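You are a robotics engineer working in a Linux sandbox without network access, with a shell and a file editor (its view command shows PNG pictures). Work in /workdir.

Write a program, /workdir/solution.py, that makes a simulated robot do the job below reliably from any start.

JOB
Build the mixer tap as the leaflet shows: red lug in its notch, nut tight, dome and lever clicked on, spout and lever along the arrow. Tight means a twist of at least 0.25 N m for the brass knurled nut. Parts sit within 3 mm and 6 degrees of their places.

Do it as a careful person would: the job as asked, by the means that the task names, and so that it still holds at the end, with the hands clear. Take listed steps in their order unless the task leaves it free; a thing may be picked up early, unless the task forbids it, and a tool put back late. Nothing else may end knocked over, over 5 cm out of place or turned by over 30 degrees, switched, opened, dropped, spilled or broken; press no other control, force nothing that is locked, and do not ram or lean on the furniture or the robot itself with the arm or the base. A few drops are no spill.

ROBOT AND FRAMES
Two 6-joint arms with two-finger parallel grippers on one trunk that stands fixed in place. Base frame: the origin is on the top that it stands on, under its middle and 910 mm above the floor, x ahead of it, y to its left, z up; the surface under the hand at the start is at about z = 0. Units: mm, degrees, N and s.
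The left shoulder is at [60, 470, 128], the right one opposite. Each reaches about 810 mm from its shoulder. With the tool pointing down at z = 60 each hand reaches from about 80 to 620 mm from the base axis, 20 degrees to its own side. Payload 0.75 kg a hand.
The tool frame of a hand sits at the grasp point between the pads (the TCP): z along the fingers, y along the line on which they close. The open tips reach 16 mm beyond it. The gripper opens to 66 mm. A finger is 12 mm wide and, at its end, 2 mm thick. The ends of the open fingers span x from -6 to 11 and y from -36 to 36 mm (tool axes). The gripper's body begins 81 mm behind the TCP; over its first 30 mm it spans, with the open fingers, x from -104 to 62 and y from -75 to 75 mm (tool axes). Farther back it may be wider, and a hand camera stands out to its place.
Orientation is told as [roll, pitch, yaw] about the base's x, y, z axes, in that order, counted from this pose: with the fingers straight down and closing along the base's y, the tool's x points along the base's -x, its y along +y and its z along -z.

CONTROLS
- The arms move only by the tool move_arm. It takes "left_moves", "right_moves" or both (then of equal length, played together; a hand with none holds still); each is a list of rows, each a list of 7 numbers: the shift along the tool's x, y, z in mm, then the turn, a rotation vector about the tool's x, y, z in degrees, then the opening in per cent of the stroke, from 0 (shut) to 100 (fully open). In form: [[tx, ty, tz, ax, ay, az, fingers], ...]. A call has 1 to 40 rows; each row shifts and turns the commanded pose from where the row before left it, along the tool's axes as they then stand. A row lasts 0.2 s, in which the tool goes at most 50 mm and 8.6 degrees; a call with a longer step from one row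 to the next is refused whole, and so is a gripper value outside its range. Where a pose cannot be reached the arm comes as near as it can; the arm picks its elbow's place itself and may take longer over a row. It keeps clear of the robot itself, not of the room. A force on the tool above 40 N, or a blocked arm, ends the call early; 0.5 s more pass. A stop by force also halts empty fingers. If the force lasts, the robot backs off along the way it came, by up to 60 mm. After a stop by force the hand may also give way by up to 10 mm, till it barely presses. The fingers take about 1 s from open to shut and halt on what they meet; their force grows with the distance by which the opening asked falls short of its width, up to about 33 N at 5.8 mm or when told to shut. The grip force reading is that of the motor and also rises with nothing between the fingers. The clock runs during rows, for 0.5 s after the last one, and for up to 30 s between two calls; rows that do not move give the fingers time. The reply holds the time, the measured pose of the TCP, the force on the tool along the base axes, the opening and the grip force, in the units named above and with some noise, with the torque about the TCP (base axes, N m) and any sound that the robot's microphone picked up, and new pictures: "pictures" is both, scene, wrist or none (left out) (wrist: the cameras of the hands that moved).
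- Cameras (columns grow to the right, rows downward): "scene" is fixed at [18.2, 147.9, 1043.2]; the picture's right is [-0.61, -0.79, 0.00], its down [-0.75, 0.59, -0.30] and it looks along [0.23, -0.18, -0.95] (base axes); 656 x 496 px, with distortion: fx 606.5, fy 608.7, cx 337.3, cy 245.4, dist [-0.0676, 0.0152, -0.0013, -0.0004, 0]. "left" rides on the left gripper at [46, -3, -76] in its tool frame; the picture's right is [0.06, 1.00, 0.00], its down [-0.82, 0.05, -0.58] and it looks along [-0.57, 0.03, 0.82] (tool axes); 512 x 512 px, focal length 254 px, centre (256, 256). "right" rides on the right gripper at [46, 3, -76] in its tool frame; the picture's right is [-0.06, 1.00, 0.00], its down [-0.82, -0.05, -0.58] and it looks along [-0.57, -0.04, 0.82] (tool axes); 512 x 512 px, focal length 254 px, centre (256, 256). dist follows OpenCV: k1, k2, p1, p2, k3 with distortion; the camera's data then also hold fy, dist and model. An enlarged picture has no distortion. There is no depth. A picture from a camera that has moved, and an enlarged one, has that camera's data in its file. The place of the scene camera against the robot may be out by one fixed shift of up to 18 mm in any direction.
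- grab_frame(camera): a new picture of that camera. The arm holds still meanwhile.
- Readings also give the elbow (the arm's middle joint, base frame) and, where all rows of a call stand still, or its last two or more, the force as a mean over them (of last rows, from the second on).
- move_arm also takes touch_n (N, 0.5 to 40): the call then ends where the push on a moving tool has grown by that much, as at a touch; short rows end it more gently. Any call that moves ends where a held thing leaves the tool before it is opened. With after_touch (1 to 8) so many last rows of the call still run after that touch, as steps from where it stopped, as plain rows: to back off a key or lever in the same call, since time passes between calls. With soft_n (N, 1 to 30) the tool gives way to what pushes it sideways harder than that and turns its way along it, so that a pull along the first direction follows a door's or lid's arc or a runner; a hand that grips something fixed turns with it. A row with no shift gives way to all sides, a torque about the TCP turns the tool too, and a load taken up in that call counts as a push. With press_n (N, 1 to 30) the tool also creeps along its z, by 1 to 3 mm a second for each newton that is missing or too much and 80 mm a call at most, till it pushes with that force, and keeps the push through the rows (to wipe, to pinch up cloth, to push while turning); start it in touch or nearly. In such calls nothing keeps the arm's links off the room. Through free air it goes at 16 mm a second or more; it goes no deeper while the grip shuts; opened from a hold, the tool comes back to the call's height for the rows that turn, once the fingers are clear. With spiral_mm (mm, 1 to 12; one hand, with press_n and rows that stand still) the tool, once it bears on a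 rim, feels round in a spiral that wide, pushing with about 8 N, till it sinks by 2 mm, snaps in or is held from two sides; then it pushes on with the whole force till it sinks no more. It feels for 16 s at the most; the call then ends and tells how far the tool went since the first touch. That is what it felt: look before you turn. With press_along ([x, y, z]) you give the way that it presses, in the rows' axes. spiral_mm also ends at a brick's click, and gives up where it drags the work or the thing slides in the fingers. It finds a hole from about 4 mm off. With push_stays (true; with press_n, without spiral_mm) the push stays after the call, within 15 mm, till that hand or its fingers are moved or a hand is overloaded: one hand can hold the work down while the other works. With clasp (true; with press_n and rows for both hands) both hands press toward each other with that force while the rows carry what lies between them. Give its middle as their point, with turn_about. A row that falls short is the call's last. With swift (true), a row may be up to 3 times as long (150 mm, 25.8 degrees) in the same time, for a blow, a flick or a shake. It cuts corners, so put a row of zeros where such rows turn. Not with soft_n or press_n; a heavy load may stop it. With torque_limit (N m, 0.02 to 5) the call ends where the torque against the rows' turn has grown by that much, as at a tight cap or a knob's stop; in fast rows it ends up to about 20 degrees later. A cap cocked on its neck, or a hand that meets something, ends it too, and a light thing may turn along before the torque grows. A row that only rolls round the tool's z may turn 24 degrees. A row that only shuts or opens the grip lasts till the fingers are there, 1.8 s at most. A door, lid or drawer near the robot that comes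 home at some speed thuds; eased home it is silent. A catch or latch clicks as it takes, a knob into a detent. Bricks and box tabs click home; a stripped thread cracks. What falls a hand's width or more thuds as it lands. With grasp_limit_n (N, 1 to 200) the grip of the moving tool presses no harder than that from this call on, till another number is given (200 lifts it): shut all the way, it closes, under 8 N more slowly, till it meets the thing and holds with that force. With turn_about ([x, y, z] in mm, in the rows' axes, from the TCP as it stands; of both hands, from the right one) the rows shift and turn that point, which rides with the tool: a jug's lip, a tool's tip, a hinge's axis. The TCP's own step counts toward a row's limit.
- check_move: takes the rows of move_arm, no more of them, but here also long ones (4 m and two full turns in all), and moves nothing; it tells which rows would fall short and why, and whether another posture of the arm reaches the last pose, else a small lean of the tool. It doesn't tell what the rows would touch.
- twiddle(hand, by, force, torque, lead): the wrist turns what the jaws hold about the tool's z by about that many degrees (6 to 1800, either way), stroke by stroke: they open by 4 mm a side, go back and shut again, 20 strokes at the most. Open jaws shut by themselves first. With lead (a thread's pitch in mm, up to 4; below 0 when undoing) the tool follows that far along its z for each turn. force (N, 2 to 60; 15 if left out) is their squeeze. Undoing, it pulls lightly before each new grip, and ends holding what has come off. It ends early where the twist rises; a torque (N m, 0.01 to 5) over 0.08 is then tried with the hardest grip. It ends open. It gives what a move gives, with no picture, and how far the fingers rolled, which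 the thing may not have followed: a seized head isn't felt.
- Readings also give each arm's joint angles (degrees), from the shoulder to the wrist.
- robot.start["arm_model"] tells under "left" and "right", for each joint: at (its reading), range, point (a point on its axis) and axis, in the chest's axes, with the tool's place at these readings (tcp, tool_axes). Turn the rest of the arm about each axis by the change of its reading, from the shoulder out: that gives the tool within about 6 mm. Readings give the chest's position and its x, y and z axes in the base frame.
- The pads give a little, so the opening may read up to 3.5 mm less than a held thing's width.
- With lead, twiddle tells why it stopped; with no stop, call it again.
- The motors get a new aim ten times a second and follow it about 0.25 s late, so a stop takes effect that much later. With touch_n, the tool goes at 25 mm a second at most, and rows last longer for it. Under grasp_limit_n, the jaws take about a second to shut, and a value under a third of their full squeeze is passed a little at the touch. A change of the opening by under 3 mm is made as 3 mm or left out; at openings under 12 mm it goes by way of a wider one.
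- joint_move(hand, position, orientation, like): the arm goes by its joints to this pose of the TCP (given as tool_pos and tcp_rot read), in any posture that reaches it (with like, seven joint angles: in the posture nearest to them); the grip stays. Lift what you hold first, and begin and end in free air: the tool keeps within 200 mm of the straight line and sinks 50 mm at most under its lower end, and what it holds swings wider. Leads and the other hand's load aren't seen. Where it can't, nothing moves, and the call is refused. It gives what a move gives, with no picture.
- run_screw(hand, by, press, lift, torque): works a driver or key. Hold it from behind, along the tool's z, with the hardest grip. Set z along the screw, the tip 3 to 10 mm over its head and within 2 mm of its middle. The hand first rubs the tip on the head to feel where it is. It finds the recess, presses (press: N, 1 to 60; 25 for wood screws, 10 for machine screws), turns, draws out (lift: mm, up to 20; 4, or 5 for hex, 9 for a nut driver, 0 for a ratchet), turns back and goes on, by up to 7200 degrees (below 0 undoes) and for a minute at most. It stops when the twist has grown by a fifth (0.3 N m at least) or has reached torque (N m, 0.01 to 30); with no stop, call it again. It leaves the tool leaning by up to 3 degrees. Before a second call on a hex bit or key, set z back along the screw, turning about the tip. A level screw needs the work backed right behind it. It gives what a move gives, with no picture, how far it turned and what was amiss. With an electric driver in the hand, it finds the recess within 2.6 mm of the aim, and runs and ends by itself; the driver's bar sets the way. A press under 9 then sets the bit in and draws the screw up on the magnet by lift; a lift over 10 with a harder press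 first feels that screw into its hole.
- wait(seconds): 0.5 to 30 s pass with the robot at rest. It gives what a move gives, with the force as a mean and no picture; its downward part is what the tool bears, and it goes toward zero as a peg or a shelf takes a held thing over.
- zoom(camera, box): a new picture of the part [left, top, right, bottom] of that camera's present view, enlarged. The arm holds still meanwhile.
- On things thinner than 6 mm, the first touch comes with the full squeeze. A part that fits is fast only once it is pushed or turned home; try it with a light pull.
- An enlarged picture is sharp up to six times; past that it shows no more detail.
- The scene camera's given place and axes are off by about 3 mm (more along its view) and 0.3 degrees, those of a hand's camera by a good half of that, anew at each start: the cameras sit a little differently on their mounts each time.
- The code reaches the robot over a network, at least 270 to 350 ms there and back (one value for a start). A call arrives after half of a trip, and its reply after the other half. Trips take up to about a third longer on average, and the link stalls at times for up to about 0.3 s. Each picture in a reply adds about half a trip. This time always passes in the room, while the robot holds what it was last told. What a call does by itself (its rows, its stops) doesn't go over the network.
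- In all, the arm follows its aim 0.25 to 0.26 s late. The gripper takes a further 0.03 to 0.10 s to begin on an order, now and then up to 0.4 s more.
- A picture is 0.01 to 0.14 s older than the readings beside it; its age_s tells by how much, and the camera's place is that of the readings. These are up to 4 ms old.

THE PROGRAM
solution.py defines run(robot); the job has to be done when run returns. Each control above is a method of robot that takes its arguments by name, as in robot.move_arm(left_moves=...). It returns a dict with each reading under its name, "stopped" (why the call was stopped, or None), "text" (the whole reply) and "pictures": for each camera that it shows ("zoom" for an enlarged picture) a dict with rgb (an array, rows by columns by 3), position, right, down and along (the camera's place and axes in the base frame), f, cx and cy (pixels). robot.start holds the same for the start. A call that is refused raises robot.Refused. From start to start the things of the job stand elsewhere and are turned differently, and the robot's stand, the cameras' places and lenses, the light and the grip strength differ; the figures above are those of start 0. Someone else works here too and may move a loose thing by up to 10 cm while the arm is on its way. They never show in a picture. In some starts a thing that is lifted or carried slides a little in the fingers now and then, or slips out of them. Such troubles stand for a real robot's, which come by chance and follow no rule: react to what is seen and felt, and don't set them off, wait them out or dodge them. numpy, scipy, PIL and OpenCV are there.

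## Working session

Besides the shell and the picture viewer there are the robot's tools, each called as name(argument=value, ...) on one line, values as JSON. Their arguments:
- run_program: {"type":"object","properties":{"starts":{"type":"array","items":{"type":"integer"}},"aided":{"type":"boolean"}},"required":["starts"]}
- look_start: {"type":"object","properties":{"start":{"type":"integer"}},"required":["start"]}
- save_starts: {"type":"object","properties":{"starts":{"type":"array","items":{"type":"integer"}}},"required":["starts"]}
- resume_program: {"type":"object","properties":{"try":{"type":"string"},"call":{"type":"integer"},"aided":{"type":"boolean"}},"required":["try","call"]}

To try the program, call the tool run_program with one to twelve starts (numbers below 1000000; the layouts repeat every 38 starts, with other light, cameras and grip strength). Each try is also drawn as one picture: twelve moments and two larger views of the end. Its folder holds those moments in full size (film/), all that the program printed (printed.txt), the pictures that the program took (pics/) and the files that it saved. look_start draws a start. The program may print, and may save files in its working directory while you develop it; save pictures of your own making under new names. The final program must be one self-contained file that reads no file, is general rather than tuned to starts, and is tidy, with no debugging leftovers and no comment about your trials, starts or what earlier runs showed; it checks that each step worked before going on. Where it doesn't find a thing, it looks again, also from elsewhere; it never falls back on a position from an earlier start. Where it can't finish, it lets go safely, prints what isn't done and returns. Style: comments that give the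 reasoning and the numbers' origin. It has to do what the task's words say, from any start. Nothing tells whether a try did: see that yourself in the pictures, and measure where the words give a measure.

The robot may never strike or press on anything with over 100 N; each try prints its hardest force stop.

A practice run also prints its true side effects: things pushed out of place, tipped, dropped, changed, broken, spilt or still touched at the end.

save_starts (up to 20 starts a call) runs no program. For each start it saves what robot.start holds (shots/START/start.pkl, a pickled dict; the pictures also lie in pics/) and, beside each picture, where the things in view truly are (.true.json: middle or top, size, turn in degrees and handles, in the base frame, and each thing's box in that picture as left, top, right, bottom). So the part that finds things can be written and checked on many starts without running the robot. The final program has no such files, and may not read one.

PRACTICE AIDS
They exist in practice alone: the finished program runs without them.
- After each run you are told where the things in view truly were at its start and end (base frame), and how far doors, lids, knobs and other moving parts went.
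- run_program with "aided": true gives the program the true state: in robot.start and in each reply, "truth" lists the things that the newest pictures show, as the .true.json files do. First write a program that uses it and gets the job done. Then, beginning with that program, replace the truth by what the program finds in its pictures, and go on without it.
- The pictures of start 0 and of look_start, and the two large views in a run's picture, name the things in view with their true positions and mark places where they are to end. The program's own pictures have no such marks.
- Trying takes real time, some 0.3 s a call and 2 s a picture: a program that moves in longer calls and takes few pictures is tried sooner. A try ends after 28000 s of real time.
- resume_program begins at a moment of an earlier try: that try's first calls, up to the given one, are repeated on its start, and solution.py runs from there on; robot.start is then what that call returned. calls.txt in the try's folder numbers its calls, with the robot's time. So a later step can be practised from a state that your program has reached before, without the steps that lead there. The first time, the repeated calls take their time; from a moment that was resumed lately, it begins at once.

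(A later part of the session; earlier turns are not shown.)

View /workdir/v/f1119.png

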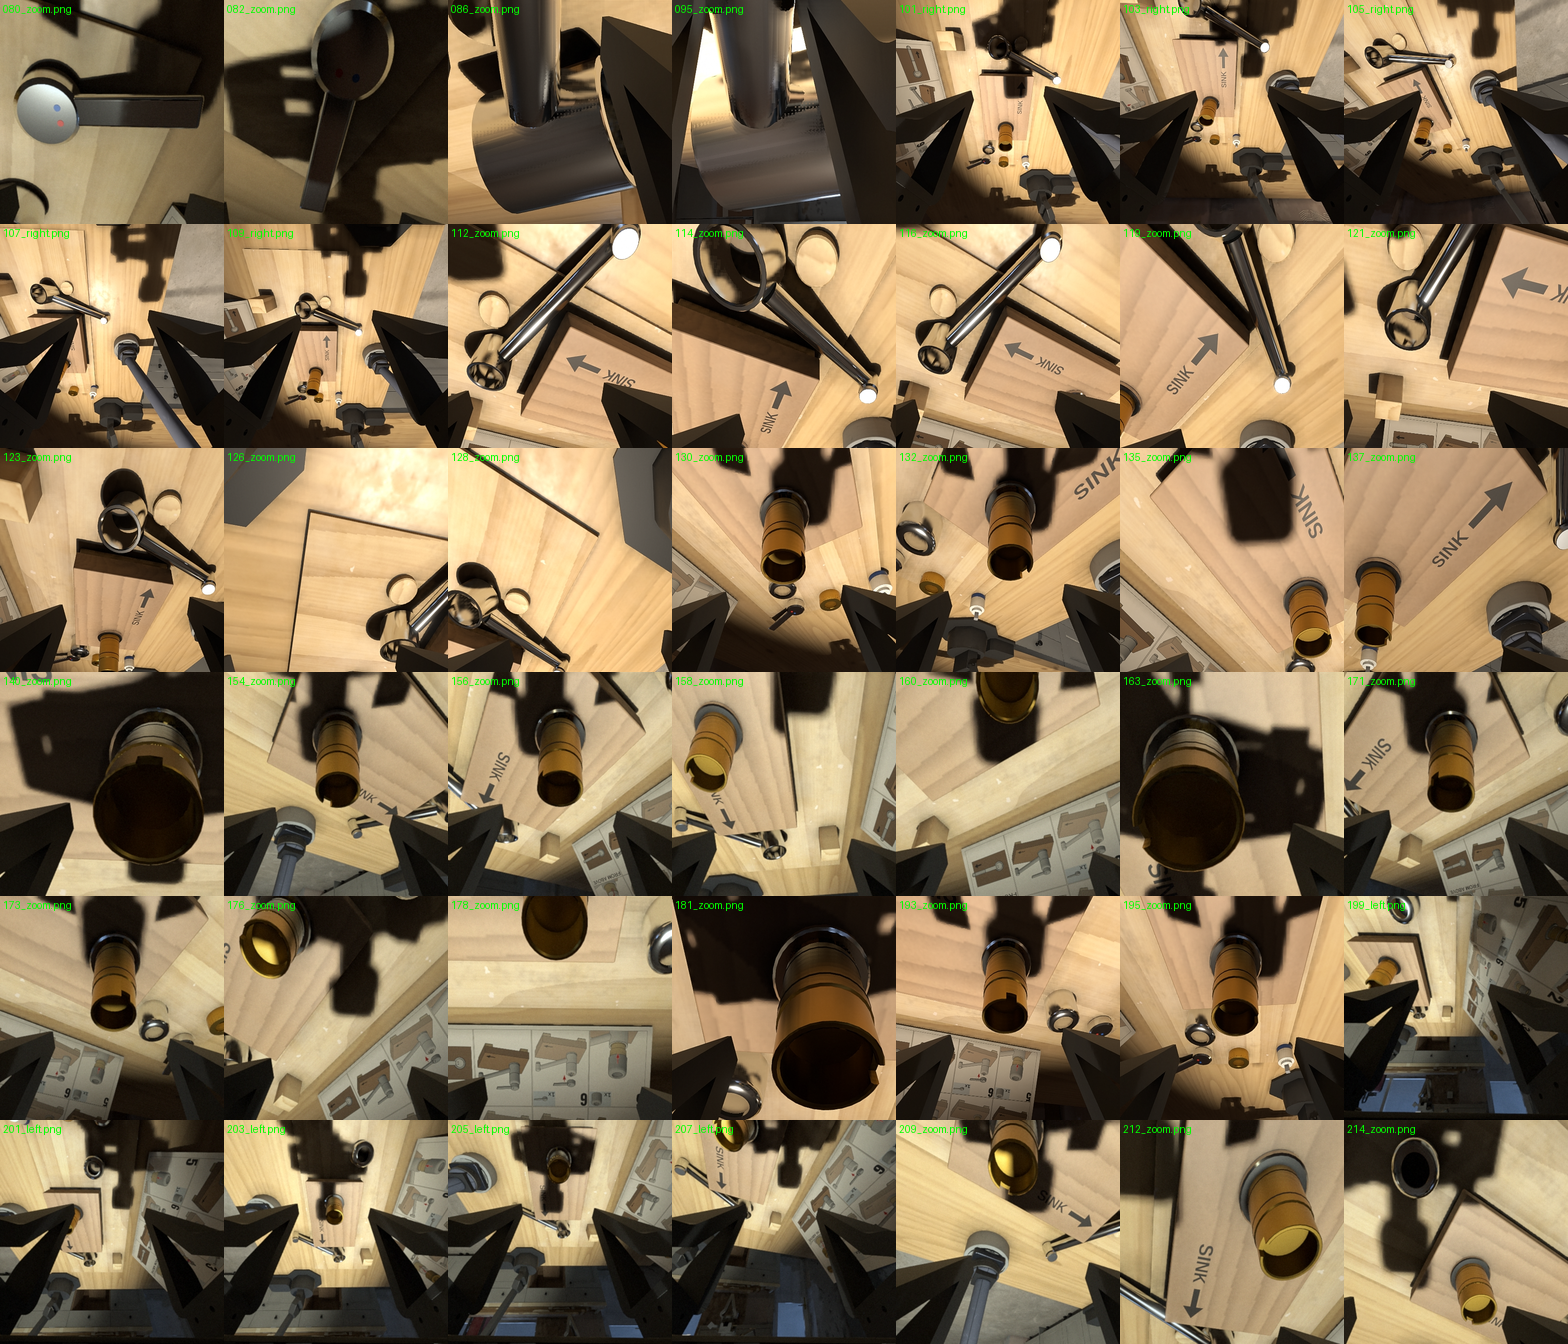

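```bash
cd /workdir; wc -l src/*; cat src/i_search.py
```

```text
     7 src/a_doc.py
    92 src/a_geo.py
   190 src/b_shape.py
   155 src/c_fit.py
   296 src/d_arm.py
    52 src/e_parts.py
    53 src/f_calib.py
   129 src/g_room.py
   215 src/h_grasp.py
   191 src/i_search.py
   263 src/j_bench.py
   746 src/k_job.py
  2389 total
# ---------------------------------------------------------------------------------------------
# Searching the top: all pictures are laid onto level planes, where a thing's edges coincide
# at their true height while shadows and things at other heights blur
# ---------------------------------------------------------------------------------------------
CELL, LEVEL = 2.5, 6.0
UPRIGHT, OVER, SIDE, FLANK = np.eye(4), turn(X, 180), turn(X, 90), turn(X, -90)
# How each thing may lie, and the steps in which its heading is tried (some 4 mm at its far end).
STANCES = {
    "block": [(UPRIGHT, 3)], "leaflet": [(UPRIGHT, 2)], "post": [(UPRIGHT, 10)],
    "spout": [(UPRIGHT, 4), (SIDE @ turn(Z, -4), 4), (FLANK @ turn(Z, 4), 4)],
    "cartridge": [(UPRIGHT, 360), (SIDE, 12)],
    "nut": [(UPRIGHT, 360), (OVER, 360), (SIDE, 15)],
    "dome": [(UPRIGHT, 360), (OVER, 360), (SIDE, 12)],
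    "lever": [(UPRIGHT, 8), (OVER @ turn(Y, 7), 8), (SIDE @ turn(Z, -8), 8), (FLANK @ turn(Z, 8), 8)],
}


def middle_of(name, pose):
    return carry(pose, (SKINS[name].min(0) + SKINS[name].max(0)) / 2)


def resting(name, stance, floor):
    """The thing in this stance on a level floor, its middle over the origin."""
    x, y, _ = middle_of(name, stance)
    return shift(-x, -y, floor - carry(stance, SKINS[name])[:, 2].min()) @ stance


class Ground:
    """The edges of many views over a patch of the top, between two corners."""

    def __init__(self, views, low, high):
        self.views, self.low = views, np.array(low, float)
        axes = [np.arange(a, b, CELL) for a, b in zip(low, high)]
        self.cells = np.stack(np.meshgrid(*axes, [0.0], indexing="ij"), -1)[:, :, 0]
        self.logs = [cv2.GaussianBlur(np.log(view.rgb.astype(np.float32) + 25), (0, 0), 0.7)
                     for view in views]
        self.levels = {}

    def level(self, k):
        """Evidence of an edge (per cent) in each of 8 directions, at the k-th height. Directions are
        averaged as doubled angles, in which those that disagree cancel. Steep views count most."""
        if k not in self.levels:
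            points = self.cells + k * LEVEL * Z
            total, cover = 0, 0.3
            for view, image in zip(self.views, self.logs):
                pixels = view.project(points)
                weight = cv2.erode(view.shows(pixels).astype(np.uint8), np.ones((5, 5))) * np.maximum(
                    unit(view.pose[:3, 3] - points)[..., 2], 0).astype(np.float32) ** 4
                flat = sample(image, pixels)
                gx, gy = (cv2.Sobel(flat, -1, j, 1 - j, scale=0.25) for j in (0, 1))
                xx, yy, xy = (cv2.transform(g, np.full((1, 3), 1 / 3)) for g in (gx * gx, gy * gy, gx * gy))
                total = total + weight * (xx - yy + 2j * xy) / (xx + yy + 0.12 ** 2)
                cover = cover + weight
            self.levels[k] = [np.pad(np.round(100 * np.real(total / cover * np.exp(-1j * np.pi * d / 4))), 110)
                              .astype(np.int8) for d in range(8)]
        return self.levels[k]

    def match(self, name, pose, headings):
        """For each cell the best score of the thing's edges, as seen from above, and its heading.
        The edges are grouped by direction and by end, and the groups' roots are averaged: one
        strong line is then worth little unless the rest shows as well."""
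        points, tangents, weights, _ = seen_edges(placed(SHAPES[name], pose), 2000 * Z, 3.0)
        normals = bearing(tangents.T) + 90
        kinds = np.round(normals / 45) % 4 + 4 * (points[:, np.ptp(points[:, :2], axis=0).argmax()] > 0)
        groups = [np.cumsum(weights * (kinds == kind) * (np.abs(tangents[:, 2]) < 0.7)) for kind in range(8)]
        groups = [np.searchsorted(sums, (np.arange(12) + 0.5) * sums[-1] / 12) for sums in groups if sums[-1] > 3]
        rows, columns = self.cells.shape[:2]
        best, best_heading = np.full((2, rows, columns), -1, np.float32)
        for angle in headings:
            spots = np.round(carry(turn(Z, angle), points) / [CELL, CELL, LEVEL]).astype(int) + [110, 110, 0]
            directions = np.round((normals + angle) / 22.5).astype(int) % 8
            score = 0
            for group in groups:
                part = np.zeros((rows, columns), np.int16)
                for (i, j, k), d in zip(spots[group], directions[group]):
                    part += self.level(k)[d][i:i + rows, j:j + columns]
                score = score + np.sqrt(np.clip(part / np.float32(1200), 0, 0.5))
            best_heading[score > best] = angle
            best = np.maximum(best, score)
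        return (best / len(groups)) ** 2, best_heading

    def peaks(self, name, floors, solids, count):
        """Likely poses: the best few of each stance, floor and half turn that are clear of the
        solids. The half turns are kept apart because a long thing looks much alike either way."""
        for (stance, step), floor in itertools.product(STANCES[name], floors):
            pose = resting(name, stance, floor)
            clear = clear_of(solids, self.cells + middle_of(name, pose)) > 8
            for first in range(-90, 270, max(step, 180)):
                score, angles = self.match(name, pose, range(first, first + 180, step))
                score *= clear & (score >= cv2.dilate(score, np.ones((13, 13))))
                for at in zip(*np.unravel_index(np.argsort(-score, None)[:count], score.shape)):
                    if score[at] > 0.05:
                        yield frame(self.cells[at]) @ turn(Z, angles[at]) @ pose

    def candidates(self, name, floors, solids, count=3):
        """The likely poses, each fitted to the seven pictures that show it best; best fit first."""
        fits = []
        for pose in self.peaks(name, floors, solids, count):
            middle = middle_of(name, pose)
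            views = best_views(self.views, middle, 7)
            fit = fit_shape(SHAPES[name], views, pose, doubt(5, (12, 12, 8), inv(pose) @ frame(middle)),
                            reach=9, step=3, others=solids, slack=1.1)
            if clear_of(solids, carry(fit.pose, SKINS[name])).min() > -9:
                fits.append(fit)
        return sorted(fits, key=lambda fit: -fit.merit)


def best_views(views, point, count):
    """Those that show the point from nearest and steepest."""
    views = [view for view in views if view.shows(view.project(point))]
    return sorted(views, key=lambda view: ((view.pose[:3, 3] - point) ** 2).sum()
                  / max(view.pose[2, 3] - point[2], 1))[:count]


def redness(views, points, solids):
    """For each row of points, how strongly red the visible ones look: 0 to 1."""
    total, count = 0, 1.0
    for view in views:
        pixels = view.project(points)
        shown = view.shows(pixels) & ~hidden_by(solids, points.reshape(-1, 3), view.pose[:3, 3]).reshape(
            points.shape[:-1])
        colour = np.log(sample(view.rgb, pixels) + 25.0)
        # Red over green, in the logarithm, counts from 0.3 on: wood has 0.2.
        total = total + (shown * np.clip((colour[..., 0] - colour[..., 1] - 0.3) / 0.3, 0, 1)).sum(-1)
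        count = count + shown.sum(-1)
    return total / count


def lug_turned(views, pose, solids):
    """The cartridge's pose turned about its axis to where its lug and stripe look reddest, and
    how red that is."""
    marks = [(0, -21.2, 24.5), (0, -19.5, 28), (0, -18.2, 31), (0, -18.2, 36), (0, -16, 40.6), (0, -14, 40.6)]
    turns = [pose @ turn(Z, a) for a in range(0, 360, 3)]
    solids = solids + placed(SHAPES["cartridge"][:3], pose)
    red = redness(views, np.array([carry(turned, marks) for turned in turns]), solids)
    red = sum(np.roll(red, k) for k in range(-2, 3)) / 5
    return turns[np.argmax(red)], red.max()


def leaflet_centred(views, pose):
    """The leaflet's grid also fits a column off. Its ends settle that: the paper is bluer than the
    top beside it, so the pose slides to where the colour steps most at both ends, 210 mm out."""
    along = np.arange(-400.0, 401, 5)
    sheet = pose @ SHEET
    points = carry(sheet, [[(0, y, z) for y in along] for z in range(10, 130, 6)])
    total, count = 0, 1e-6
    for view in views:
        pixels = view.project(points)
        colour = np.log(sample(view.rgb, pixels) + 5.0)
        weight = view.shows(pixels) * np.maximum(unit(points - view.pose[:3, 3]) @ sheet[:3, 0], 0)
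        weight *= carry(inv(view.pose), points)[..., 2] > 20
        total, count = total + (weight * (colour[..., 2] - colour[..., 0])).sum(0), count + weight.sum(0)
    blue = total / count

    def step(offset):
        return sum(blue[np.abs(out - 190) < 19].mean() - blue[np.abs(out - 230) < 19].mean()
                   for out in (along - offset, offset - along))

    return pose @ shift(y=max(range(-130, 131, 5), key=step))


def recognise(name, views, poses, solids):
    """The best fit in close views, from these poses. Each is also tried overturned, tipped
    as over the board's edge, and toppled. The cartridge is first fitted by its round portions alone."""
    shapes = SHAPES[name][:2] if name == "cartridge" else SHAPES[name]
    own = frame(middle_of(name, np.eye(4)))
    tips = [np.eye(4)] + [turn(heading(a), 22) for a in range(0, 360, 60) if name != "spout"]
    fits = []
    topples = [(poses[0], turn(heading(a), 90)) for a in range(0, 180, 30) if name in ROUND]
    for (pose, tip), flip in itertools.product([*itertools.product(poses, tips), *topples], (UPRIGHT, OVER)):
        middle = frame(middle_of(name, pose))
        start = middle @ tip @ inv(middle) @ pose @ own @ flip @ inv(own)
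        fits.append(fit_shape(shapes, views, start, doubt(6, 9, own), reach=11, step=3,
                              others=solids, guesses=40, slack=0.4))
    # A survey may have a long part some way along its own tube or blade.
    for pose, along in itertools.product(poses, (-20, 0, 20) if name in ("spout", "lever") else ()):
        fits.append(fit_shape(shapes, views, pose @ shift(along), doubt(14, 9, own), reach=28, step=3,
                              others=solids, guesses=200, slack=0.4))
    # The cartridge's barrel fits either way up, but it cannot stand on its stem.
    best = max(fits, key=lambda fit: fit.merit * (name != "cartridge" or tilt(fit.pose) < 135))
    log('  recognise', name, [(round(float(f.score), 2), int(tilt(f.pose))) for f in sorted(fits, key=lambda f: -f.score)[:9]])  #DBG
    pose = best.pose
    if name == "cartridge":
        pose, red = lug_turned(views, pose, solids)
        log('  red', red)  #DBG
        if red < 0.15:  # the lug lies underneath
            best.pose = pose @ turn(Z, bearing(-pose[2, :2]) + 90)
            return best
    fit = fit_shape(SHAPES[name], views, pose, doubt(2, 4, own), reach=3, others=solids, slack=0.4)
    fit.merit = max(fit.merit, best.merit)
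    return fit
```

```bash
cd /workdir; cat src/j_bench.py
```

```text
# ---------------------------------------------------------------------------------------------
# Getting about, and looking
# ---------------------------------------------------------------------------------------------
# Places on the left half of the top that a survey looks down on; each picture spans some
# 700 by 350 mm. The right hand takes their mirror images.
SURVEY = ((200, 390), (350, 300), (180, 190), (330, 90), (230, 0))
WIDER_SURVEY = ((250, 600), (450, 480), (450, 220), (270, 260), (60, 250), (380, 0), (120, 60))
FLOORS = (0, BOARD_TOP, BLOCK_TOP)  # what a part may fall onto
FOUND = 0.28  # right fits find 35 to 75 per cent of the edges, wrong ones under 25
# Two thirds of the merit that a part has in close views: chrome mirrors its surroundings, and a
# plain round thing fits other round things in part.
RECOGNISED = {"spout": 0.2, "cartridge": 0.32, "nut": 0.42, "dome": 0.4, "lever": 0.35}


class Bench:
    """Moves the hands through the room, and keeps what is known of it up to date."""

    def __init__(self, robot):
        self.robot = robot
        self.hands = [Hand(robot, "left"), Hand(robot, "right")]
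        self.room = Room(self.hands)
        self.poses = self.room.poses
        self.seated = {}  # the parts on the tap, and their poses in the block's axes
        self.troubles = 0  # after each one, close looks are taken from other sides

    def travel(self, hand, q):
        path = None if hand.links.margin(q) < 0 else self.room.route(hand, q)
        if path is None:
            raise Trouble(f"the {hand.name} arm finds no clear way")
        if path:
            hand.follow(path)

    def parked(self, hand):
        return np.abs(hand.joints - hand.park).max() < 10

    def park(self, hand):
        if not self.parked(hand):
            self.travel(hand, hand.park)

    def go(self, hand, pose):
        self.park(self.hands[hand is self.hands[0]])
        self.travel(hand, None if pose is None else hand.links.solve(pose))

    def viewpoint(self, hand, points, distance, azimuth, slant, solids=(), taken=None):
        """Cost and pose of the best view near the wished one. The solids should not hide the
        points, and the line of sight should be 35 degrees from that of a pose already taken."""
        reach = Reach(self.room, hand, margin=20)
        target = (points.min(0) + points.max(0)) / 2
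        best = np.inf, None
        for wish, turned, slanted, farther in sorted(
                ((turned / 40) ** 2 + ((slanted - slant) / 15) ** 2 + farther / 40, turned, slanted, farther)
                for turned in range(-160, 181, 20) for slanted in range(0, 57, 8) for farther in (0, 50, 110)):
            if wish > min(best[0], 30):
                break
            pose = aimed(hand, target, distance + farther, azimuth + turned, slanted)
            cost = wish + reach.cost([pose])
            if cost < best[0]:
                eye = carry(pose, hand.mount[:3, 3])
                cost += 12 * hidden_by(solids, points, eye).mean()
                if taken is not None:
                    cost += max(35 - angle_between(eye - target, carry(taken, hand.mount[:3, 3]) - target), 0) / 2
                best = min(best, (cost, pose), key=lambda found: found[0])
        return best

    def survey(self, hand, places):
        """Pictures from high above these places."""
        views = []
        for x, y in places:
            pose = self.viewpoint(hand, np.array([[x, y, 0.0]]), 390, -90 * hand.side, 0)[1]
            if pose is not None:
                self.go(hand, pose)
                views.append(hand.look())
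        return views

    def close_views(self, points, distance, but, slant=24):
        """Two enlarged pictures of the points, from either side of the arm that sees them best.
        but names the things that the points belong to."""
        def wishes(hand):
            outward = bearing(points.mean(0) - hand.links.shoulder) + (0, 0, 35, -35, 70, -70)[self.troubles % 6]
            solids = self.room.solids(but)
            first = self.viewpoint(hand, points, distance, outward - 45, slant, solids)
            return first, self.viewpoint(hand, points, distance, outward + 45, slant, solids, first[1])

        # A hand that is at work already spares the swap of arms.
        hand, spots = min(((hand, wishes(hand)) for hand in self.hands), key=lambda option: sum(
            min(cost, 60) for cost, _ in option[1]) + 5 * self.parked(option[0]))
        views = []
        for _, pose in spots:
            if pose is not None:
                self.go(hand, pose)
                views.append(hand.look(points, 14))
        return views

    # -- the block ------------------------------------------------------------------------------
    def set_block(self, pose):
        self.poses["block"] = pose
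        self.poses.update({name: pose @ seat for name, seat in self.seated.items()})

    def tap(self, but=None):
        """The shapes of the block and of what is on it, in its axes."""
        return SHAPES["block"] + [shape for name, seat in self.seated.items() if name != but
                                  for shape in placed(SHAPES[name], seat)]

    def spot_block(self, views):
        """Finds the block in a survey, and gives whether it is there. Each picture is fitted by
        itself, which allows for an arm whose errors are not yet known. The brass body shows far
        better than wood on wood, so the best place is tried at all headings."""
        def score(pose):
            fits = [fit_shape(self.tap(), [view], pose, doubt(8, 4, inv(pose) @ view.pose), reach=16,
                              step=4, guesses=60, slack=0.6) for view in best_views(views, pose[:3, 3], 3)]
            return sum(fit.score * fit.seen for fit in fits) / (sum(fit.seen for fit in fits) + 300)

        ground = Ground(views, (-20, -420), (560, 420))
        place = max(ground.peaks("block", [BLOCK_TOP - 36.5], FIXTURES, 6), key=score, default=None)
        if place is None:
            return False
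        pose = max((place @ turn(Z, angle) for angle in range(0, 360, 10)), key=score)
        log('spot block', score(pose), untwist(pose), yaw(inv(place) @ pose))  #DBG
        found = score(pose) > FOUND
        if found:
            self.set_block(pose)
        return found

    def find_block(self, hand):
        """Surveys until the block is found. Gives the pictures."""
        other = self.hands[hand is self.hands[0]]
        views = []
        for hand, places in itertools.product((hand, other), (SURVEY, WIDER_SURVEY)):
            fresh = self.survey(hand, [(x, y * hand.side) for x, y in places])
            views += fresh
            if self.spot_block(fresh):
                return views
        raise Trouble("the block is not to be seen")

    def sight_block(self, hand, earlier):
        """Pictures of the block from four sides, each with the block's fit in it."""
        block = self.poses["block"]
        target = carry(block, [(30, 0, 20)])
        outward = bearing(target[0] - hand.links.shoulder) + (0, 25, -25)[self.troubles % 3]
        views = []
        for aside, slant in ((-60, 24), (0, 28), (70, 24), (140, 0)):
            self.go(hand, self.viewpoint(hand, target, 290, outward + aside, slant)[1])
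            views.append(hand.look())
        seat_camera(hand, [view for view in earlier + views if view.hand is hand])
        sightings = []
        for view in views:
            view.pose = hand.links.tool(view.q + hand.zero) @ hand.mount
            cov = doubt(10, 4, inv(block) @ view.pose)
            fit = max((fit_shape(self.tap(), [view], start, cov, reach=reach, step=4, guesses=200)
                       for start, reach in ((block, 45), (block, 20), *((f.pose, 15) for _, f in sightings[-1:]))),
                      key=lambda fit: fit.score)
            fit = fit_shape(self.tap(), [view], fit.pose, cov, reach=3)
            log(' block', fit.score, untwist(inv(block) @ fit.pose))  #DBG
            if fit.score > 0.2:
                sightings.append((view, fit))
        return views, sightings

    def calibrate(self):
        """Finds the block, and by it each arm's errors. Gives all the pictures taken meanwhile.
        First each hand spots the block for itself; if they disagree, each in turn for both."""
        views = [hand.view(self.robot.start["pictures"][hand.name]) for hand in self.hands]
        for hand in self.hands:
            self.park(hand)
        for spotters in (self.hands, self.hands[:1], self.hands[1:]):
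            sightings = []
            for hand in sorted(self.hands, key=lambda hand: hand not in spotters):
                if hand in spotters:
                    views += self.find_block(hand)
                more, own = self.sight_block(hand, views)
                views += more
                sightings += own
            block, misses = zero_joints(self.hands, sightings, self.poses["block"])
            sightings = list(itertools.compress(sightings, misses < 6))
            block, misses = zero_joints(self.hands, sightings, block)
            log('calibrated', untwist(block), misses, self.hands[0].zero, self.hands[1].zero)  #DBG
            if all(sum(view.hand is hand for view, _ in sightings) >= 3 for hand in self.hands):
                break
            print("The arms do not agree on where the block is; looking again.")
            self.troubles += 1
        else:
            raise Lost("the arms cannot be calibrated")
        self.set_block(block)
        for view in views:
            view.pose = view.hand.links.tool(view.q + view.hand.zero) @ view.hand.mount
        dump(views, block)  #DBG
        return views

    # -- loose things ---------------------------------------------------------------------------
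    def map_room(self, views):
        """Notes where all loose things are. The plainest come first, so that their edges are not
        taken for those of the others. What isn't found now is searched for when it is needed."""
        facing = [fit for fit in Ground(views, (300, -450), (800, 450)).candidates("leaflet", [5], FIXTURES, 5)
                  if fit.pose[0, 0] > 0]
        if facing:
            pose = max(facing, key=lambda fit: fit.score).pose
            self.poses["leaflet's room"] = leaflet_centred(views, shift(*pose[:2, 3]) @ turn(Z, yaw(pose)))
        low, high = (0, -540), (580, 540)
        for name in ("spout", "nut", "dome", "cartridge", "lever"):
            self.confirm(name, views, low, high, (0, BOARD_TOP))
        if "spout" in self.poses and tilt(self.poses["spout"]) < 15:
            self.poses["post"] = self.poses["spout"] @ shift(NOZZLE)  # it bears the nozzle
        else:
            posts = self.candidates("post", views, low, high, [BOARD_TOP], 8)
            log('post', [(round(f.merit, 2), f.pose[:3, 3].round()) for f in posts[:3]])  #DBG
            if posts and posts[0].merit > 0.25:
                self.poses["post"] = posts[0].pose

    def candidates(self, name, views, low, high, floors, count=3):
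        """Likely fits between two corners, with the leaflet and the parts already known masked."""
        known = [shape for other in (*GRIPS, "leaflet's room") if other != name and other in self.poses
                 for shape in placed(SHAPES[other], self.poses[other])]
        ground = Ground([view.without(known) for view in views], low, high)
        return ground.candidates(name, floors, self.room.solids([name, "post"]), count)

    def confirm(self, name, views, low, high, floors, strict=1.0):
        """Looks closely at the likeliest places between two corners until the part is recognised.
        Gives whether it was."""
        fits = self.candidates(name, views, low, high, floors)
        for _ in range(4):
            if not fits:
                break
            place = middle_of(name, fits[0].pose)
            near = [np.linalg.norm(middle_of(name, fit.pose) - place) < 45 for fit in fits]
            if self.inspect(name, [fit.pose for fit in itertools.compress(fits, near)][:3], strict):
                return True
            fits = [fit for fit, done in zip(fits, near) if not done]
        return False

    def inspect(self, name, poses, strict=1.0):
        """Looks closely where the part may lie, and notes its pose if it does. Gives whether."""
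        self.poses[name] = poses[0]
        points = np.vstack([carry(pose, SKINS[name]) for pose in poses])
        views = self.close_views(points, 280 if name == "spout" else 215, [name])
        fit = recognise(name, views, poses, self.room.solids([name, "post"]))
        log('inspect', name, fit.merit, fit.score, round(fit.seen), 'mid', middle_of(name, fit.pose).round(), 'tilt', round(tilt(fit.pose)), 'yaw', round(yaw(fit.pose)))  #DBG
        [keep('insp ' + name, view, [(name, fit.pose)]) for view in views]  #DBG
        self.poses[name] = fit.pose
        if fit.merit < strict * RECOGNISED[name] or not self.borne(name):
            del self.poses[name]
        return name in self.poses

    def borne(self, name):
        """Whether a part can rest where it seems to be, give or take a good 10 mm. The leaflet's drawings
        and the corners of the board fit a part at times, but in the air or inside the top."""
        points = carry(self.poses[name], SKINS[name])
        bearers = self.room.solids([name, "leaflet's room"])
        lowest = points[:, 2].min()
        return lowest > -12 and (lowest < BOARD_TOP + 14 or clear_of(bearers, points).min() < 12)

    def search_near(self, name, place):
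        hand = min(self.hands, key=lambda hand: np.linalg.norm(place - hand.links.shoulder))
        views = self.survey(hand, [(place + 100 * heading(a))[:2] for a in range(0, 360, 72)])
        return self.confirm(name, views, place[:2] - 230, place[:2] + 230, FLOORS)

    def search_all(self, name):
        views = []
        for places, strict in ((SURVEY, 1.0), (WIDER_SURVEY, 0.75)):
            self.troubles += 1
            for hand in sorted(self.hands, key=self.parked):
                views += self.survey(hand, [(x, y * hand.side) for x, y in places])
            if self.confirm(name, views, (-80, -700), (700, 700), FLOORS, strict):
                return
        raise Lost(f"the {name} is nowhere to be seen")
```

```bash
cd /workdir; sed -n 1,380p src/k_job.py
```

```text
# ---------------------------------------------------------------------------------------------
# The job
# ---------------------------------------------------------------------------------------------
# The leaflet's order, and the heights of each part's origin over the block's top: clear of all
# that is on the tap (the arm sags by 7 mm under the spout), meeting the rim that it has to pass,
# resting loosely, and home.
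Seat = namedtuple("Seat", "clear meets rests home")
SEATS = {"spout": Seat(100, 93, 11, 9), "cartridge": Seat(93, 93, 64.6, 64.6),
         "nut": Seat(130.6, 93, 85.9, 81.2), "dome": Seat(130.6, 109, 65.5, 63.5),
         "lever": Seat(130.6, 130.6, 121.5, 120)}
HEADED = ("spout", "cartridge", "lever")  # these end in line with the block
PITCH = 1.5
TIGHT = 0.5  # N m: twice what is asked, as the reading carries up to 0.2 of the joints' friction
TAP_TOP = [(x, y, z) for x in (-40, 40) for y in (-40, 40) for z in (0, 110)]


class Job(Bench):
    """Builds the tap. Each step is chosen from what was last seen, so that a slip or a thing that
    has been moved only means looking again."""

    def __init__(self, robot):
        super().__init__(robot)
        self.fast = set()  # the parts that have clicked, and the nut once it is tight
        self.set_aside = set()  # the parts that have been moved to a better pose
        self.tries = 0  # steps spent on the present part
        self.last_seen = None  # where the part in hand was when it went missing
        self.by_tips = False  # whether a grip has just failed to click the part on
        self.attempt = None  # the hand and its pose with which the present step took its part

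    def on_axis(self, z, angle=0.0):
        return self.poses["block"] @ shift(z=z) @ turn(Z, angle)

    def held(self, hand):
        """The held part's pose in the block's axes."""
        return inv(self.poses["block"]) @ hand.pose @ hand.hold

    def press(self, hand, newtons, rows, **options):
        hand.press(-self.poses["block"][:3, 2], newtons, rows, **options)
        log('  press', newtons, options, untwist(self.held(hand)), txt(hand))  #DBG
        self.check_grip(hand)

    # -- looking --------------------------------------------------------------------------------
    def refit(self, hand, name, pose, mm, degrees):
        """A part's pose from one picture, with the hand staying where it is."""
        points = carry(pose, skin_of(SHAPES[name][:1]) if name == "spout" else SKINS[name])
        if name == "spout":
            points = np.vstack([points, carry(pose @ TUBE, [(0, 0, 45)])])
        view = hand.look(points, 4 + mm)
        others = placed(self.tap(name), self.poses["block"])
        starts = [(1, 0), (3, 0)] + [(2, angle) for angle in (-30, -15, 15, 30) if name == "lever"]
        gripped = frame(GRIPS[name][1] * Z)
        fits = [fit_shape(SHAPES[name], [view], pose @ turn(Z, angle), doubt(mm * k, degrees * k, gripped),
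                          reach=4 * k, others=others, guesses=60 * k) for k, angle in starts]
        fit = max(fits, key=lambda fit: fit.score + 0.08 * (fit is fits[0]))  # the expected pose is favoured
        # A held part may have slid down, or swung about the line on which the fingers close. Its true
        # pose then fits by more than 0.5, while the expected one may still catch 0.3 of the edges.
        if hand.load and fit.score < 0.45:
            pads = hand.pose @ frame(PADS)
            starts = [shift(z=-slid) @ pads @ turn(Y, swung) @ inv(pads) @ pose
                      for slid in (0, 14, 28) for swung in range(-64, 65, 16)]
            shifted = max((fit_shape(SHAPES[name], [view], start, doubt((5, 2, 5), (4, 8, 4), inv(start) @ pads),
                                     reach=10, others=others, guesses=80) for start in starts),
                          key=lambda fit: fit.merit)
            log(' wide', name, fit.score, shifted.score, shifted.merit, untwist(inv(pads) @ shifted.pose @ inv(pose) @ pads))  #DBG
            if shifted.score > max(fit.score + 0.15, 0.45):
                fit = shifted
                fits.append(fit)  #DBG
        log(' refit', name, fit.score, round(fit.seen), fits.index(fit), untwist(inv(pose) @ fit.pose)); keep('refit ' + name, view, [(name, fit.pose)])  #DBG
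        # Of the spout a hand on its tube sees little, but the opening already tells that it is there.
        if fit.score < (0.21 if hand.load == "spout" else FOUND):
            raise Missing(name)
        return fit.pose

    def refit_hold(self, hand):
        self.check_grip(hand)
        pose = self.refit(hand, hand.load, hand.pose @ hand.hold, 2, 3)
        hand.hold = inv(hand.pose) @ pose

    def refit_block(self, views, others, but=None, glimpse=False):
        """The arm's errors change a little with its posture, so the block is fitted anew in the
        posture in which it is worked on. A mere glimpse of it cannot tell that it is gone."""
        block = self.poses["block"]
        for wider in (1, 6):
            cov = doubt(1, 0.5, inv(block) @ views[0].pose) + doubt(
                (1.5 * wider, 1.5 * wider, 0.5), (0.2, 0.2, 0.6 * wider))
            fit = fit_shape(self.tap(but), views, block, cov, reach=4.5 * wider, others=others,
                            guesses=40 * wider, slack=0.12 * len(views) ** 1.5)
            if fit.score > FOUND or glimpse:
                break
        log(' block', fit.score, round(fit.seen), wider, 'top moved', carry(inv(block) @ fit.pose, [0, 0, 93]) - [0, 0, 93], rotvec(inv(block) @ fit.pose))  #DBG
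        [keep('block', view, [('block', fit.pose)] + [(n, fit.pose @ s) for n, s in self.seated.items() if n != but]) for view in views]  #DBG
        if fit.score > 0.2:
            self.set_block(fit.pose)
        elif not glimpse:
            raise Missing("block")

    def check(self, name):
        """Measures how a part sits on the tap, and forgets its place if it is not there."""
        believed = self.seated[name]
        long = name in ("spout", "lever")  # these are seen with their surroundings, in case they have swung
        points = [radius * heading(a) + z * Z for a in range(0, 360, 45)
                  for radius, z in ((45, 0), (85 if long else 45, believed[2, 3] + 65))]
        views = self.close_views(carry(self.poses["block"], points), 215, ["block", *self.seated], 30)
        self.refit_block(views, placed(SHAPES[name], self.poses[name]), name)
        others = placed(self.tap(name), self.poses["block"])

        def best(starts):
            return max((fit_shape(SHAPES[name], views, start, doubt((1.5, 1.5, 4), (2.5, 2.5, 4)), reach=6,
                                  others=others, guesses=60, slack=0.3) for start in starts), key=lambda fit: fit.merit)

        home = SEATS[name].home
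        heights = np.arange(home, max(believed[2, 3], home) + (45 if name == "spout" else 12), 8)
        fit = best([self.poses[name]] + [self.on_axis(z, yaw(believed)) for z in heights])
        if long and fit.weakest < 0.35:
            fit = best(fit.pose @ turn(Z, angle) for angle in range(0, 360, 6))
            fit = best([fit.pose] + [self.on_axis(z, yaw(inv(self.poses["block"]) @ fit.pose)) for z in heights])
        if name == "cartridge":
            start, red = lug_turned(views, fit.pose, others)
            log('  red', red, yaw(inv(fit.pose) @ start))  #DBG
            if red > 0.15:
                fit = fit_shape(SHAPES[name], views, start, doubt(1, (1, 1, 3)), reach=3, others=others, slack=0.3)
        log('check', name, fit.score, fit.parts, untwist(inv(self.poses["block"]) @ fit.pose)); [keep('check ' + name, view, [(name, fit.pose)]) for view in views]  #DBG
        # The spout's ring has the dome's outline, so the dome must show better than the nut under it.
        under = name == "dome" and fit_shape(SHAPES["nut"], views, self.poses["nut"], doubt(1.5, 1.5), reach=3,
                                             others=placed(SHAPES["block"], self.poses["block"]), slack=0.3).score
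        if fit.score < max(0.25, under):
            del self.poses[name], self.seated[name]
        else:
            self.note(name, fit.pose)
        if name == "spout" and name in self.seated:
            self.check_heading()

    def check_heading(self):
        """Measures the spout's heading to a degree, by its whole length. It has to be right before
        the click: after that the block turns sooner than the spout."""
        views = self.close_views(carry(self.poses["spout"], SKINS["spout"]), 270, ["spout"])
        self.refit_block(views, placed(SHAPES["spout"], self.poses["spout"]), "spout")
        others = placed(SHAPES["block"], self.poses["block"])
        fit = max((fit_shape(SHAPES["spout"], views, self.poses["spout"] @ turn(Z, angle), doubt(1, 1.5), reach=5,
                             others=others, slack=0.3) for angle in range(-9, 10, 3)), key=lambda fit: fit.score)
        log('check heading', fit.score, fit.parts, untwist(inv(self.poses["block"]) @ fit.pose)); [keep('check spout', view, [('spout', fit.pose)]) for view in views]  #DBG
        if fit.score > FOUND:
            self.note("spout", fit.pose)

    def note(self, name, pose):
        """Takes down a part's pose, and whether that is on the tap."""
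        self.poses[name] = pose
        seat = inv(self.poses["block"]) @ pose
        self.seated.pop(name, None)
        if np.hypot(*seat[:2, 3]) < 25 and tilt(seat) < 40:
            self.seated[name] = seat

    def engaged(self, name, seat):
        """Whether a part at this pose in the block's axes needs no more than pushing or turning."""
        low = SEATS[name].meets - 4 if name == "spout" else SEATS[name].rests + 3.5
        in_line = name not in ("cartridge", "lever") or abs(yaw(seat)) < 12
        # A nut that hangs on the cartridge's collar is cocked by 6 degrees or more.
        level = tilt(seat) < (3 + self.tries / 2 if name == "nut" else 14)
        return seat[2, 3] < low and np.hypot(*seat[:2, 3]) < 5 and level and in_line

    def is_home(self, name):
        """Heights in pictures are good to 1 or 2 mm only, so the click and the twist decide. The
        cartridge stands 7 mm higher while its lug is on the rim."""
        seat = self.seated.get(name)
        if seat is None or name in HEADED and abs(yaw(seat)) > (5.5 if name == "cartridge" else 6):
            return False
        above = seat[2, 3] - SEATS[name].home
        return above < 3.5 if name == "cartridge" else above < 6 and name in self.fast

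    # -- taking and leaving ---------------------------------------------------------------------
    def check_grip(self, hand):
        # The pads give, so the opening reads up to 3.5 mm less than the width.
        if not max(hand.grasp.width - 6, 1) < hand.gap < hand.grasp.width + 5:
            raise Missing(hand.load)

    def take(self, hand, name, grasp):
        """Closes the fingers on the part, after a last look from just short of it."""
        hand.opening = grasp.opening
        tool = self.poses[name] @ grasp.tool
        self.attempt = hand, tool
        self.go(hand, tool @ shift(z=-45))
        self.note(name, self.refit(hand, name, self.poses[name], 2, 1.5))
        hand.settle(self.poses[name] @ grasp.tool @ shift(z=-35), 1.5)
        if hand.line(self.poses[name] @ grasp.tool, 8, touch_n=22):
            raise Trouble(f"the fingers meet something short of the {name}")
        self.shut(hand, name, grasp)

    def shut(self, hand, name, grasp):
        hand.settle(self.poses[name] @ grasp.tool, 1.2)
        hand.grip(0 if grasp.width < grasp.opening else grasp.opening)
        log(' shut', name, txt(hand))  #DBG
        hand.load, hand.grasp, hand.hold = name, grasp, inv(hand.pose) @ self.poses[name]
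        self.check_grip(hand)

    def release(self, hand, sink=0.0):
        """Lets go of the part and draws the fingers back. They first sink by so many mm where the
        part would otherwise stay lying on one of them."""
        self.note(hand.load, shift(z=-sink) @ hand.pose @ hand.hold)
        hand.load = None
        hand.grip(STROKE if sink else hand.grasp.opening)
        if sink:
            hand.line(shift(z=-sink) @ hand.pose, 5)
        self.back_off(hand, 80 if sink else 45)

    def back_off(self, hand, mm=45):
        for away in (hand.pose @ shift(z=-mm), hand.pose @ shift(z=-45)):
            if straight(hand.links, hand.joints, away, 8, 3) is not None:
                hand.line(away, 8)
                return
        hand.rise(40)

    def set_down(self, hand, pose):
        """Stands the held part at a pose on the top, the board or the block. It may have slid
        down in the fingers, so the way down ends at a touch."""
        self.go(hand, shift(z=28) @ pose @ inv(hand.hold))
        if not hand.line(shift(z=7) @ pose @ inv(hand.hold), 4, touch_n=10):
            hand.settle(shift(z=7) @ pose @ inv(hand.hold), 2.0)
        for _ in range(6):
            height = hand.pose[2, 3]
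            hand.press(-Z, 2, 6)
            if height - hand.pose[2, 3] < 1.5:
                break
        self.release(hand)

    def put_back(self, hand):
        """Sets the held part down where it was taken, after a look at how it hangs: let go askew, it
        would topple and roll. If it has swung, the hand may have room only elsewhere or with the
        part on its side; as a last resort the hand goes back the way it came."""
        name, pose = hand.load, self.poses[hand.load]

        def cost(way):
            reach = Reach(self.room, hand, floor=floor_under(name, way.poses[-1]))
            return way.cost + reach.cost((at @ inv(hand.hold) for at in way.poses), hand.grasp.opening)

        with suppress(Missing):
            hand.hold = inv(hand.pose) @ self.refit(hand, name, hand.pose @ hand.hold, 2, 3)
        if hand.swung or hand.shuns(pose @ inv(hand.hold)):
            ways = [Way(extra, [shift(z=28) @ end, end])
                    for extra, end in ((40, pose @ hand.grasp.tool @ hand.hold), (0, pose))]
            ways += self.ways_aside(name, frame(pose[:3, 3]) @ DOWN @ hand.hold)
            pose = min(ways, key=cost).poses[-1]
            log('put back', name, cost(ways[0]), cost(ways[1]), min(map(cost, ways)), len(ways), pose[:3, 3], tilt(pose), 'lean', angle_between((pose @ inv(hand.hold))[:3, 2], -Z))  #DBG
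        try:
            self.set_down(hand, pose)
        except Trouble:
            hand.barred.append(pose @ inv(hand.hold))  # another place is chosen next
            raise

    def nudge(self, name):
        """Slides a part that cannot be taken where it lies. It weighs 3 N at the most, so a push
        well over the joints' friction means that it is stuck."""
        if not self.inspect(name, [self.poses[name]]):
            return
        hand, first, last = choose_nudge(self.room, name)
        hand.opening = 0.0
        hand.barred.append(first)  # should this not help, another push is chosen next
        self.go(hand, first @ shift(z=-45))
        hand.settle(first @ shift(z=-35), 2.0)
        if not hand.line(first, 8, touch_n=10):
            hand.settle(first, 2.0)
            hand.line(last, 4, touch_n=10)
            went = (hand.pose - first)[:3, 3] * [1, 1, 0]
            self.note(name, frame(went - 10 * unit(went)) @ self.poses[name])
            hand.line(frame(-8 * unit(went)) @ hand.pose, 4)
        self.back_off(hand, 90)  # to where the gripper's body was: there the fingers can open
        hand.grip(STROKE)

    # -- bringing a part to the tap -------------------------------------------------------------
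    def swivel_room(self):
        """The headings of the spout, in steps of 15 degrees, from which it swivels to the arrow
        without striking anything. They may pass 180 degrees, where the long way round is free."""
        solids = self.room.solids(["block", "spout"])
        free = [0]
        for step in (15, -15):
            for angle in range(step, 22 * step, step):
                if min(clear_of(solids, carry(self.on_axis(z, angle), SKINS["spout"])).min()
                       for z in (9, 100)) < 28:
                    break
                free.append(angle)
        return free

    def ways_home(self, name):
        """A part may go on at another heading than its last one, and be taken afresh there."""
        seat = SEATS[name]
        angles = {"spout": self.swivel_room, "lever": lambda: [0]}.get(name, lambda: range(-180, 180, 15))()
        return [Way(3 + abs(angle) / 90 if angle and name in HEADED else 0,
                    [self.on_axis(z, angle) for z in (seat.clear + 12, max(seat.home, 28))]) for angle in angles]

    def lever_grasps(self, reach):
        """The ten grasps with which this hand best puts the lever on, each as (cost, reach, tool)."""
        there, way = Reach(self.room, reach.hand, ["lever"], at_tap=True), self.ways_home("lever")[0]
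        return sorted(((grasp.cost + there.cost(at @ grasp.tool for at in way.poses), reach, grasp.tool)
                       for grasp in grasps("lever")), key=lambda option: option[0])[:10]

    def ways_aside(self, name, pose):
        """Where no grasp serves both here and on the tap, the part is first set down in a better
        pose: upright, or lying where a slanted hand can take it. An overturned one is laid on its
        side. The lever's blade bars the way from there, so it is leant on its rim, and let fall
        upright: its centre of gravity is 15 mm high and 22 mm from that rim, which allows 55 degrees."""
        block = self.poses["block"]
        stances = [(0, UPRIGHT)] if name != "spout" else []  # it does not stand without its rest
        if tilt(pose) > 125:
            stances = [(8, SIDE @ turn(Z, angle)) for angle in (45, 135)]
        elif tilt(pose) > 55 and name == "lever":
            stances = [(0, turn(X, angle)) for angle in (35, -35)]
        elif tilt(pose) > 55 or name == "spout":
            stances += [(8, frame_zx((0, 0, 0), pose[:3, 2] * [1, 1, 0], pose[:3, 0]))]
        if name == "lever":
            stances += [(25, frame(axes=pose[:3, :3]))]  # as a last resort, out of a corner as it lies
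        # The top is known to be there only between the part and the block, and a little beside.
        # The board may lie on it; the last millimetres are felt.
        middle = middle_of(name, pose) * [1, 1, 0] + BOARD_TOP * Z
        places = [(0, frame(middle))] + [
            (1 + far / 150, frame(middle + far * heading(bearing(block[:3, 3] - middle) + angle)))
            for far in (90, 180) for angle in range(-80, 81, 40)]
        if name in ROUND:
            places += [(0, block @ shift(x, y)) for x in (75, 135) for y in (54, -54)]
        solids = self.room.solids([name, "block"]) + placed(SHAPES["block"][1:], block)
        reaches = [Reach(self.room, hand, [name]) for hand in self.hands]
        onward = []
        if name == "lever":  # its heading on the tap leaves few grasps, so it may have to change hands
            onward = [option for reach in reaches for option in self.lever_grasps(reach)]
            places += [(2, frame(middle + share * (block[:3, 3] - middle) * [1, 1, 0] + aside * X))
                       for share in (0.55, 0.7) for aside in (-70, 0, 70)]
        ways = []
        for (cost, stance), (far, place), angle in itertools.product(stances, places, range(-180, 180, 15)):
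            end = place @ turn(Z, angle) @ resting(name, stance, 0)
            points, change = carry(end, SKINS[name]), untwist(inv(pose) @ end)
            on_block = place[2, 3] > 30
            if (np.linalg.norm(change[:3]) < 80 and np.linalg.norm(change[3:]) < 40 or on_block and cost
                    or clear_of(solids, points).min() < 8
                    or not on_block and clear_of(placed(SHAPES["block"][:1], block), points + 30 * Z).min() < 20):
                continue
            if cost and name in ROUND:  # it has to be taken again, slanting from its top
                cost += min(reach.cost([end @ across(GRIPS[name][1], bearing(end[2, :2]) + side, lean)])
                            for reach in reaches for side, lean in ((0, 45), (180, -45)))
            elif onward and stance is UPRIGHT:
                cost += min(20, *(later + reach.cost([end @ tool]) for later, reach, tool in onward))
            if cost < np.inf:
                ways.append(Way(cost + far, [shift(z=28) @ end, end]))
        return sorted(ways, key=lambda way: way.cost)

    def mount(self, name):
        """Takes the part and puts it onto the tap, or at least into a better pose."""
        cost, choice = choose_grasp(self.room, name, self.ways_home(name), False)
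        aside = False
        # Over 12, hand and arm would be cramped. A standing lever easily changes hands, and the cost
        # of that includes its way onto the tap.
        stands = name == "lever" and tilt(self.poses[name]) < 45
        if cost > (6 if stands else 12):
            other_cost, other = choose_grasp(self.room, name, self.ways_aside(name, self.poses[name]), True)
            better = other_cost < cost - 1 if stands else other_cost < cost + 3 and name not in self.set_aside
            if other is not None and (choice is None or better):
                choice, aside = other, True
        if choice is None:
            return self.nudge(name)
        hand, grasp, way = choice
        self.take(hand, name, grasp)
        was_on = self.seated.pop(name, None)
        hand.rise(30 if was_on is None else max(SEATS[name].clear + 10 - was_on[2, 3], 15))
        self.refit_hold(hand)
        if aside:
            self.set_aside.add(name)
            return self.set_down(hand, way.poses[-1])
        # A part that has slid by 10 mm hangs by its very end, and would swing on the way.
        slid = np.linalg.norm(carry(hand.hold @ grasp.tool, PADS) - PADS)
        log(' slid', name, slid)  #DBG
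        if slid > 10 and name != "spout" and was_on is None and self.tries < 10:
            print(f"The {name} has slid in the fingers; taking it afresh.")
            return self.put_back(hand)
        angle = yaw(inv(self.poses["block"]) @ way.poses[-1])
        by_tube = name == "spout" and grasp.width < 30
        snaps = hand.snaps
        for _ in range(3):
            self.hover(hand, angle, by_tube)
            if self.hang(hand, angle) if by_tube else self.sink(hand, angle):
                break
            hand.rise(max(SEATS[name].clear + 12 - self.held(hand)[2, 3], 10))
        else:
            hand.barred.append(hand.pose)  # another grasp or heading is chosen next
```

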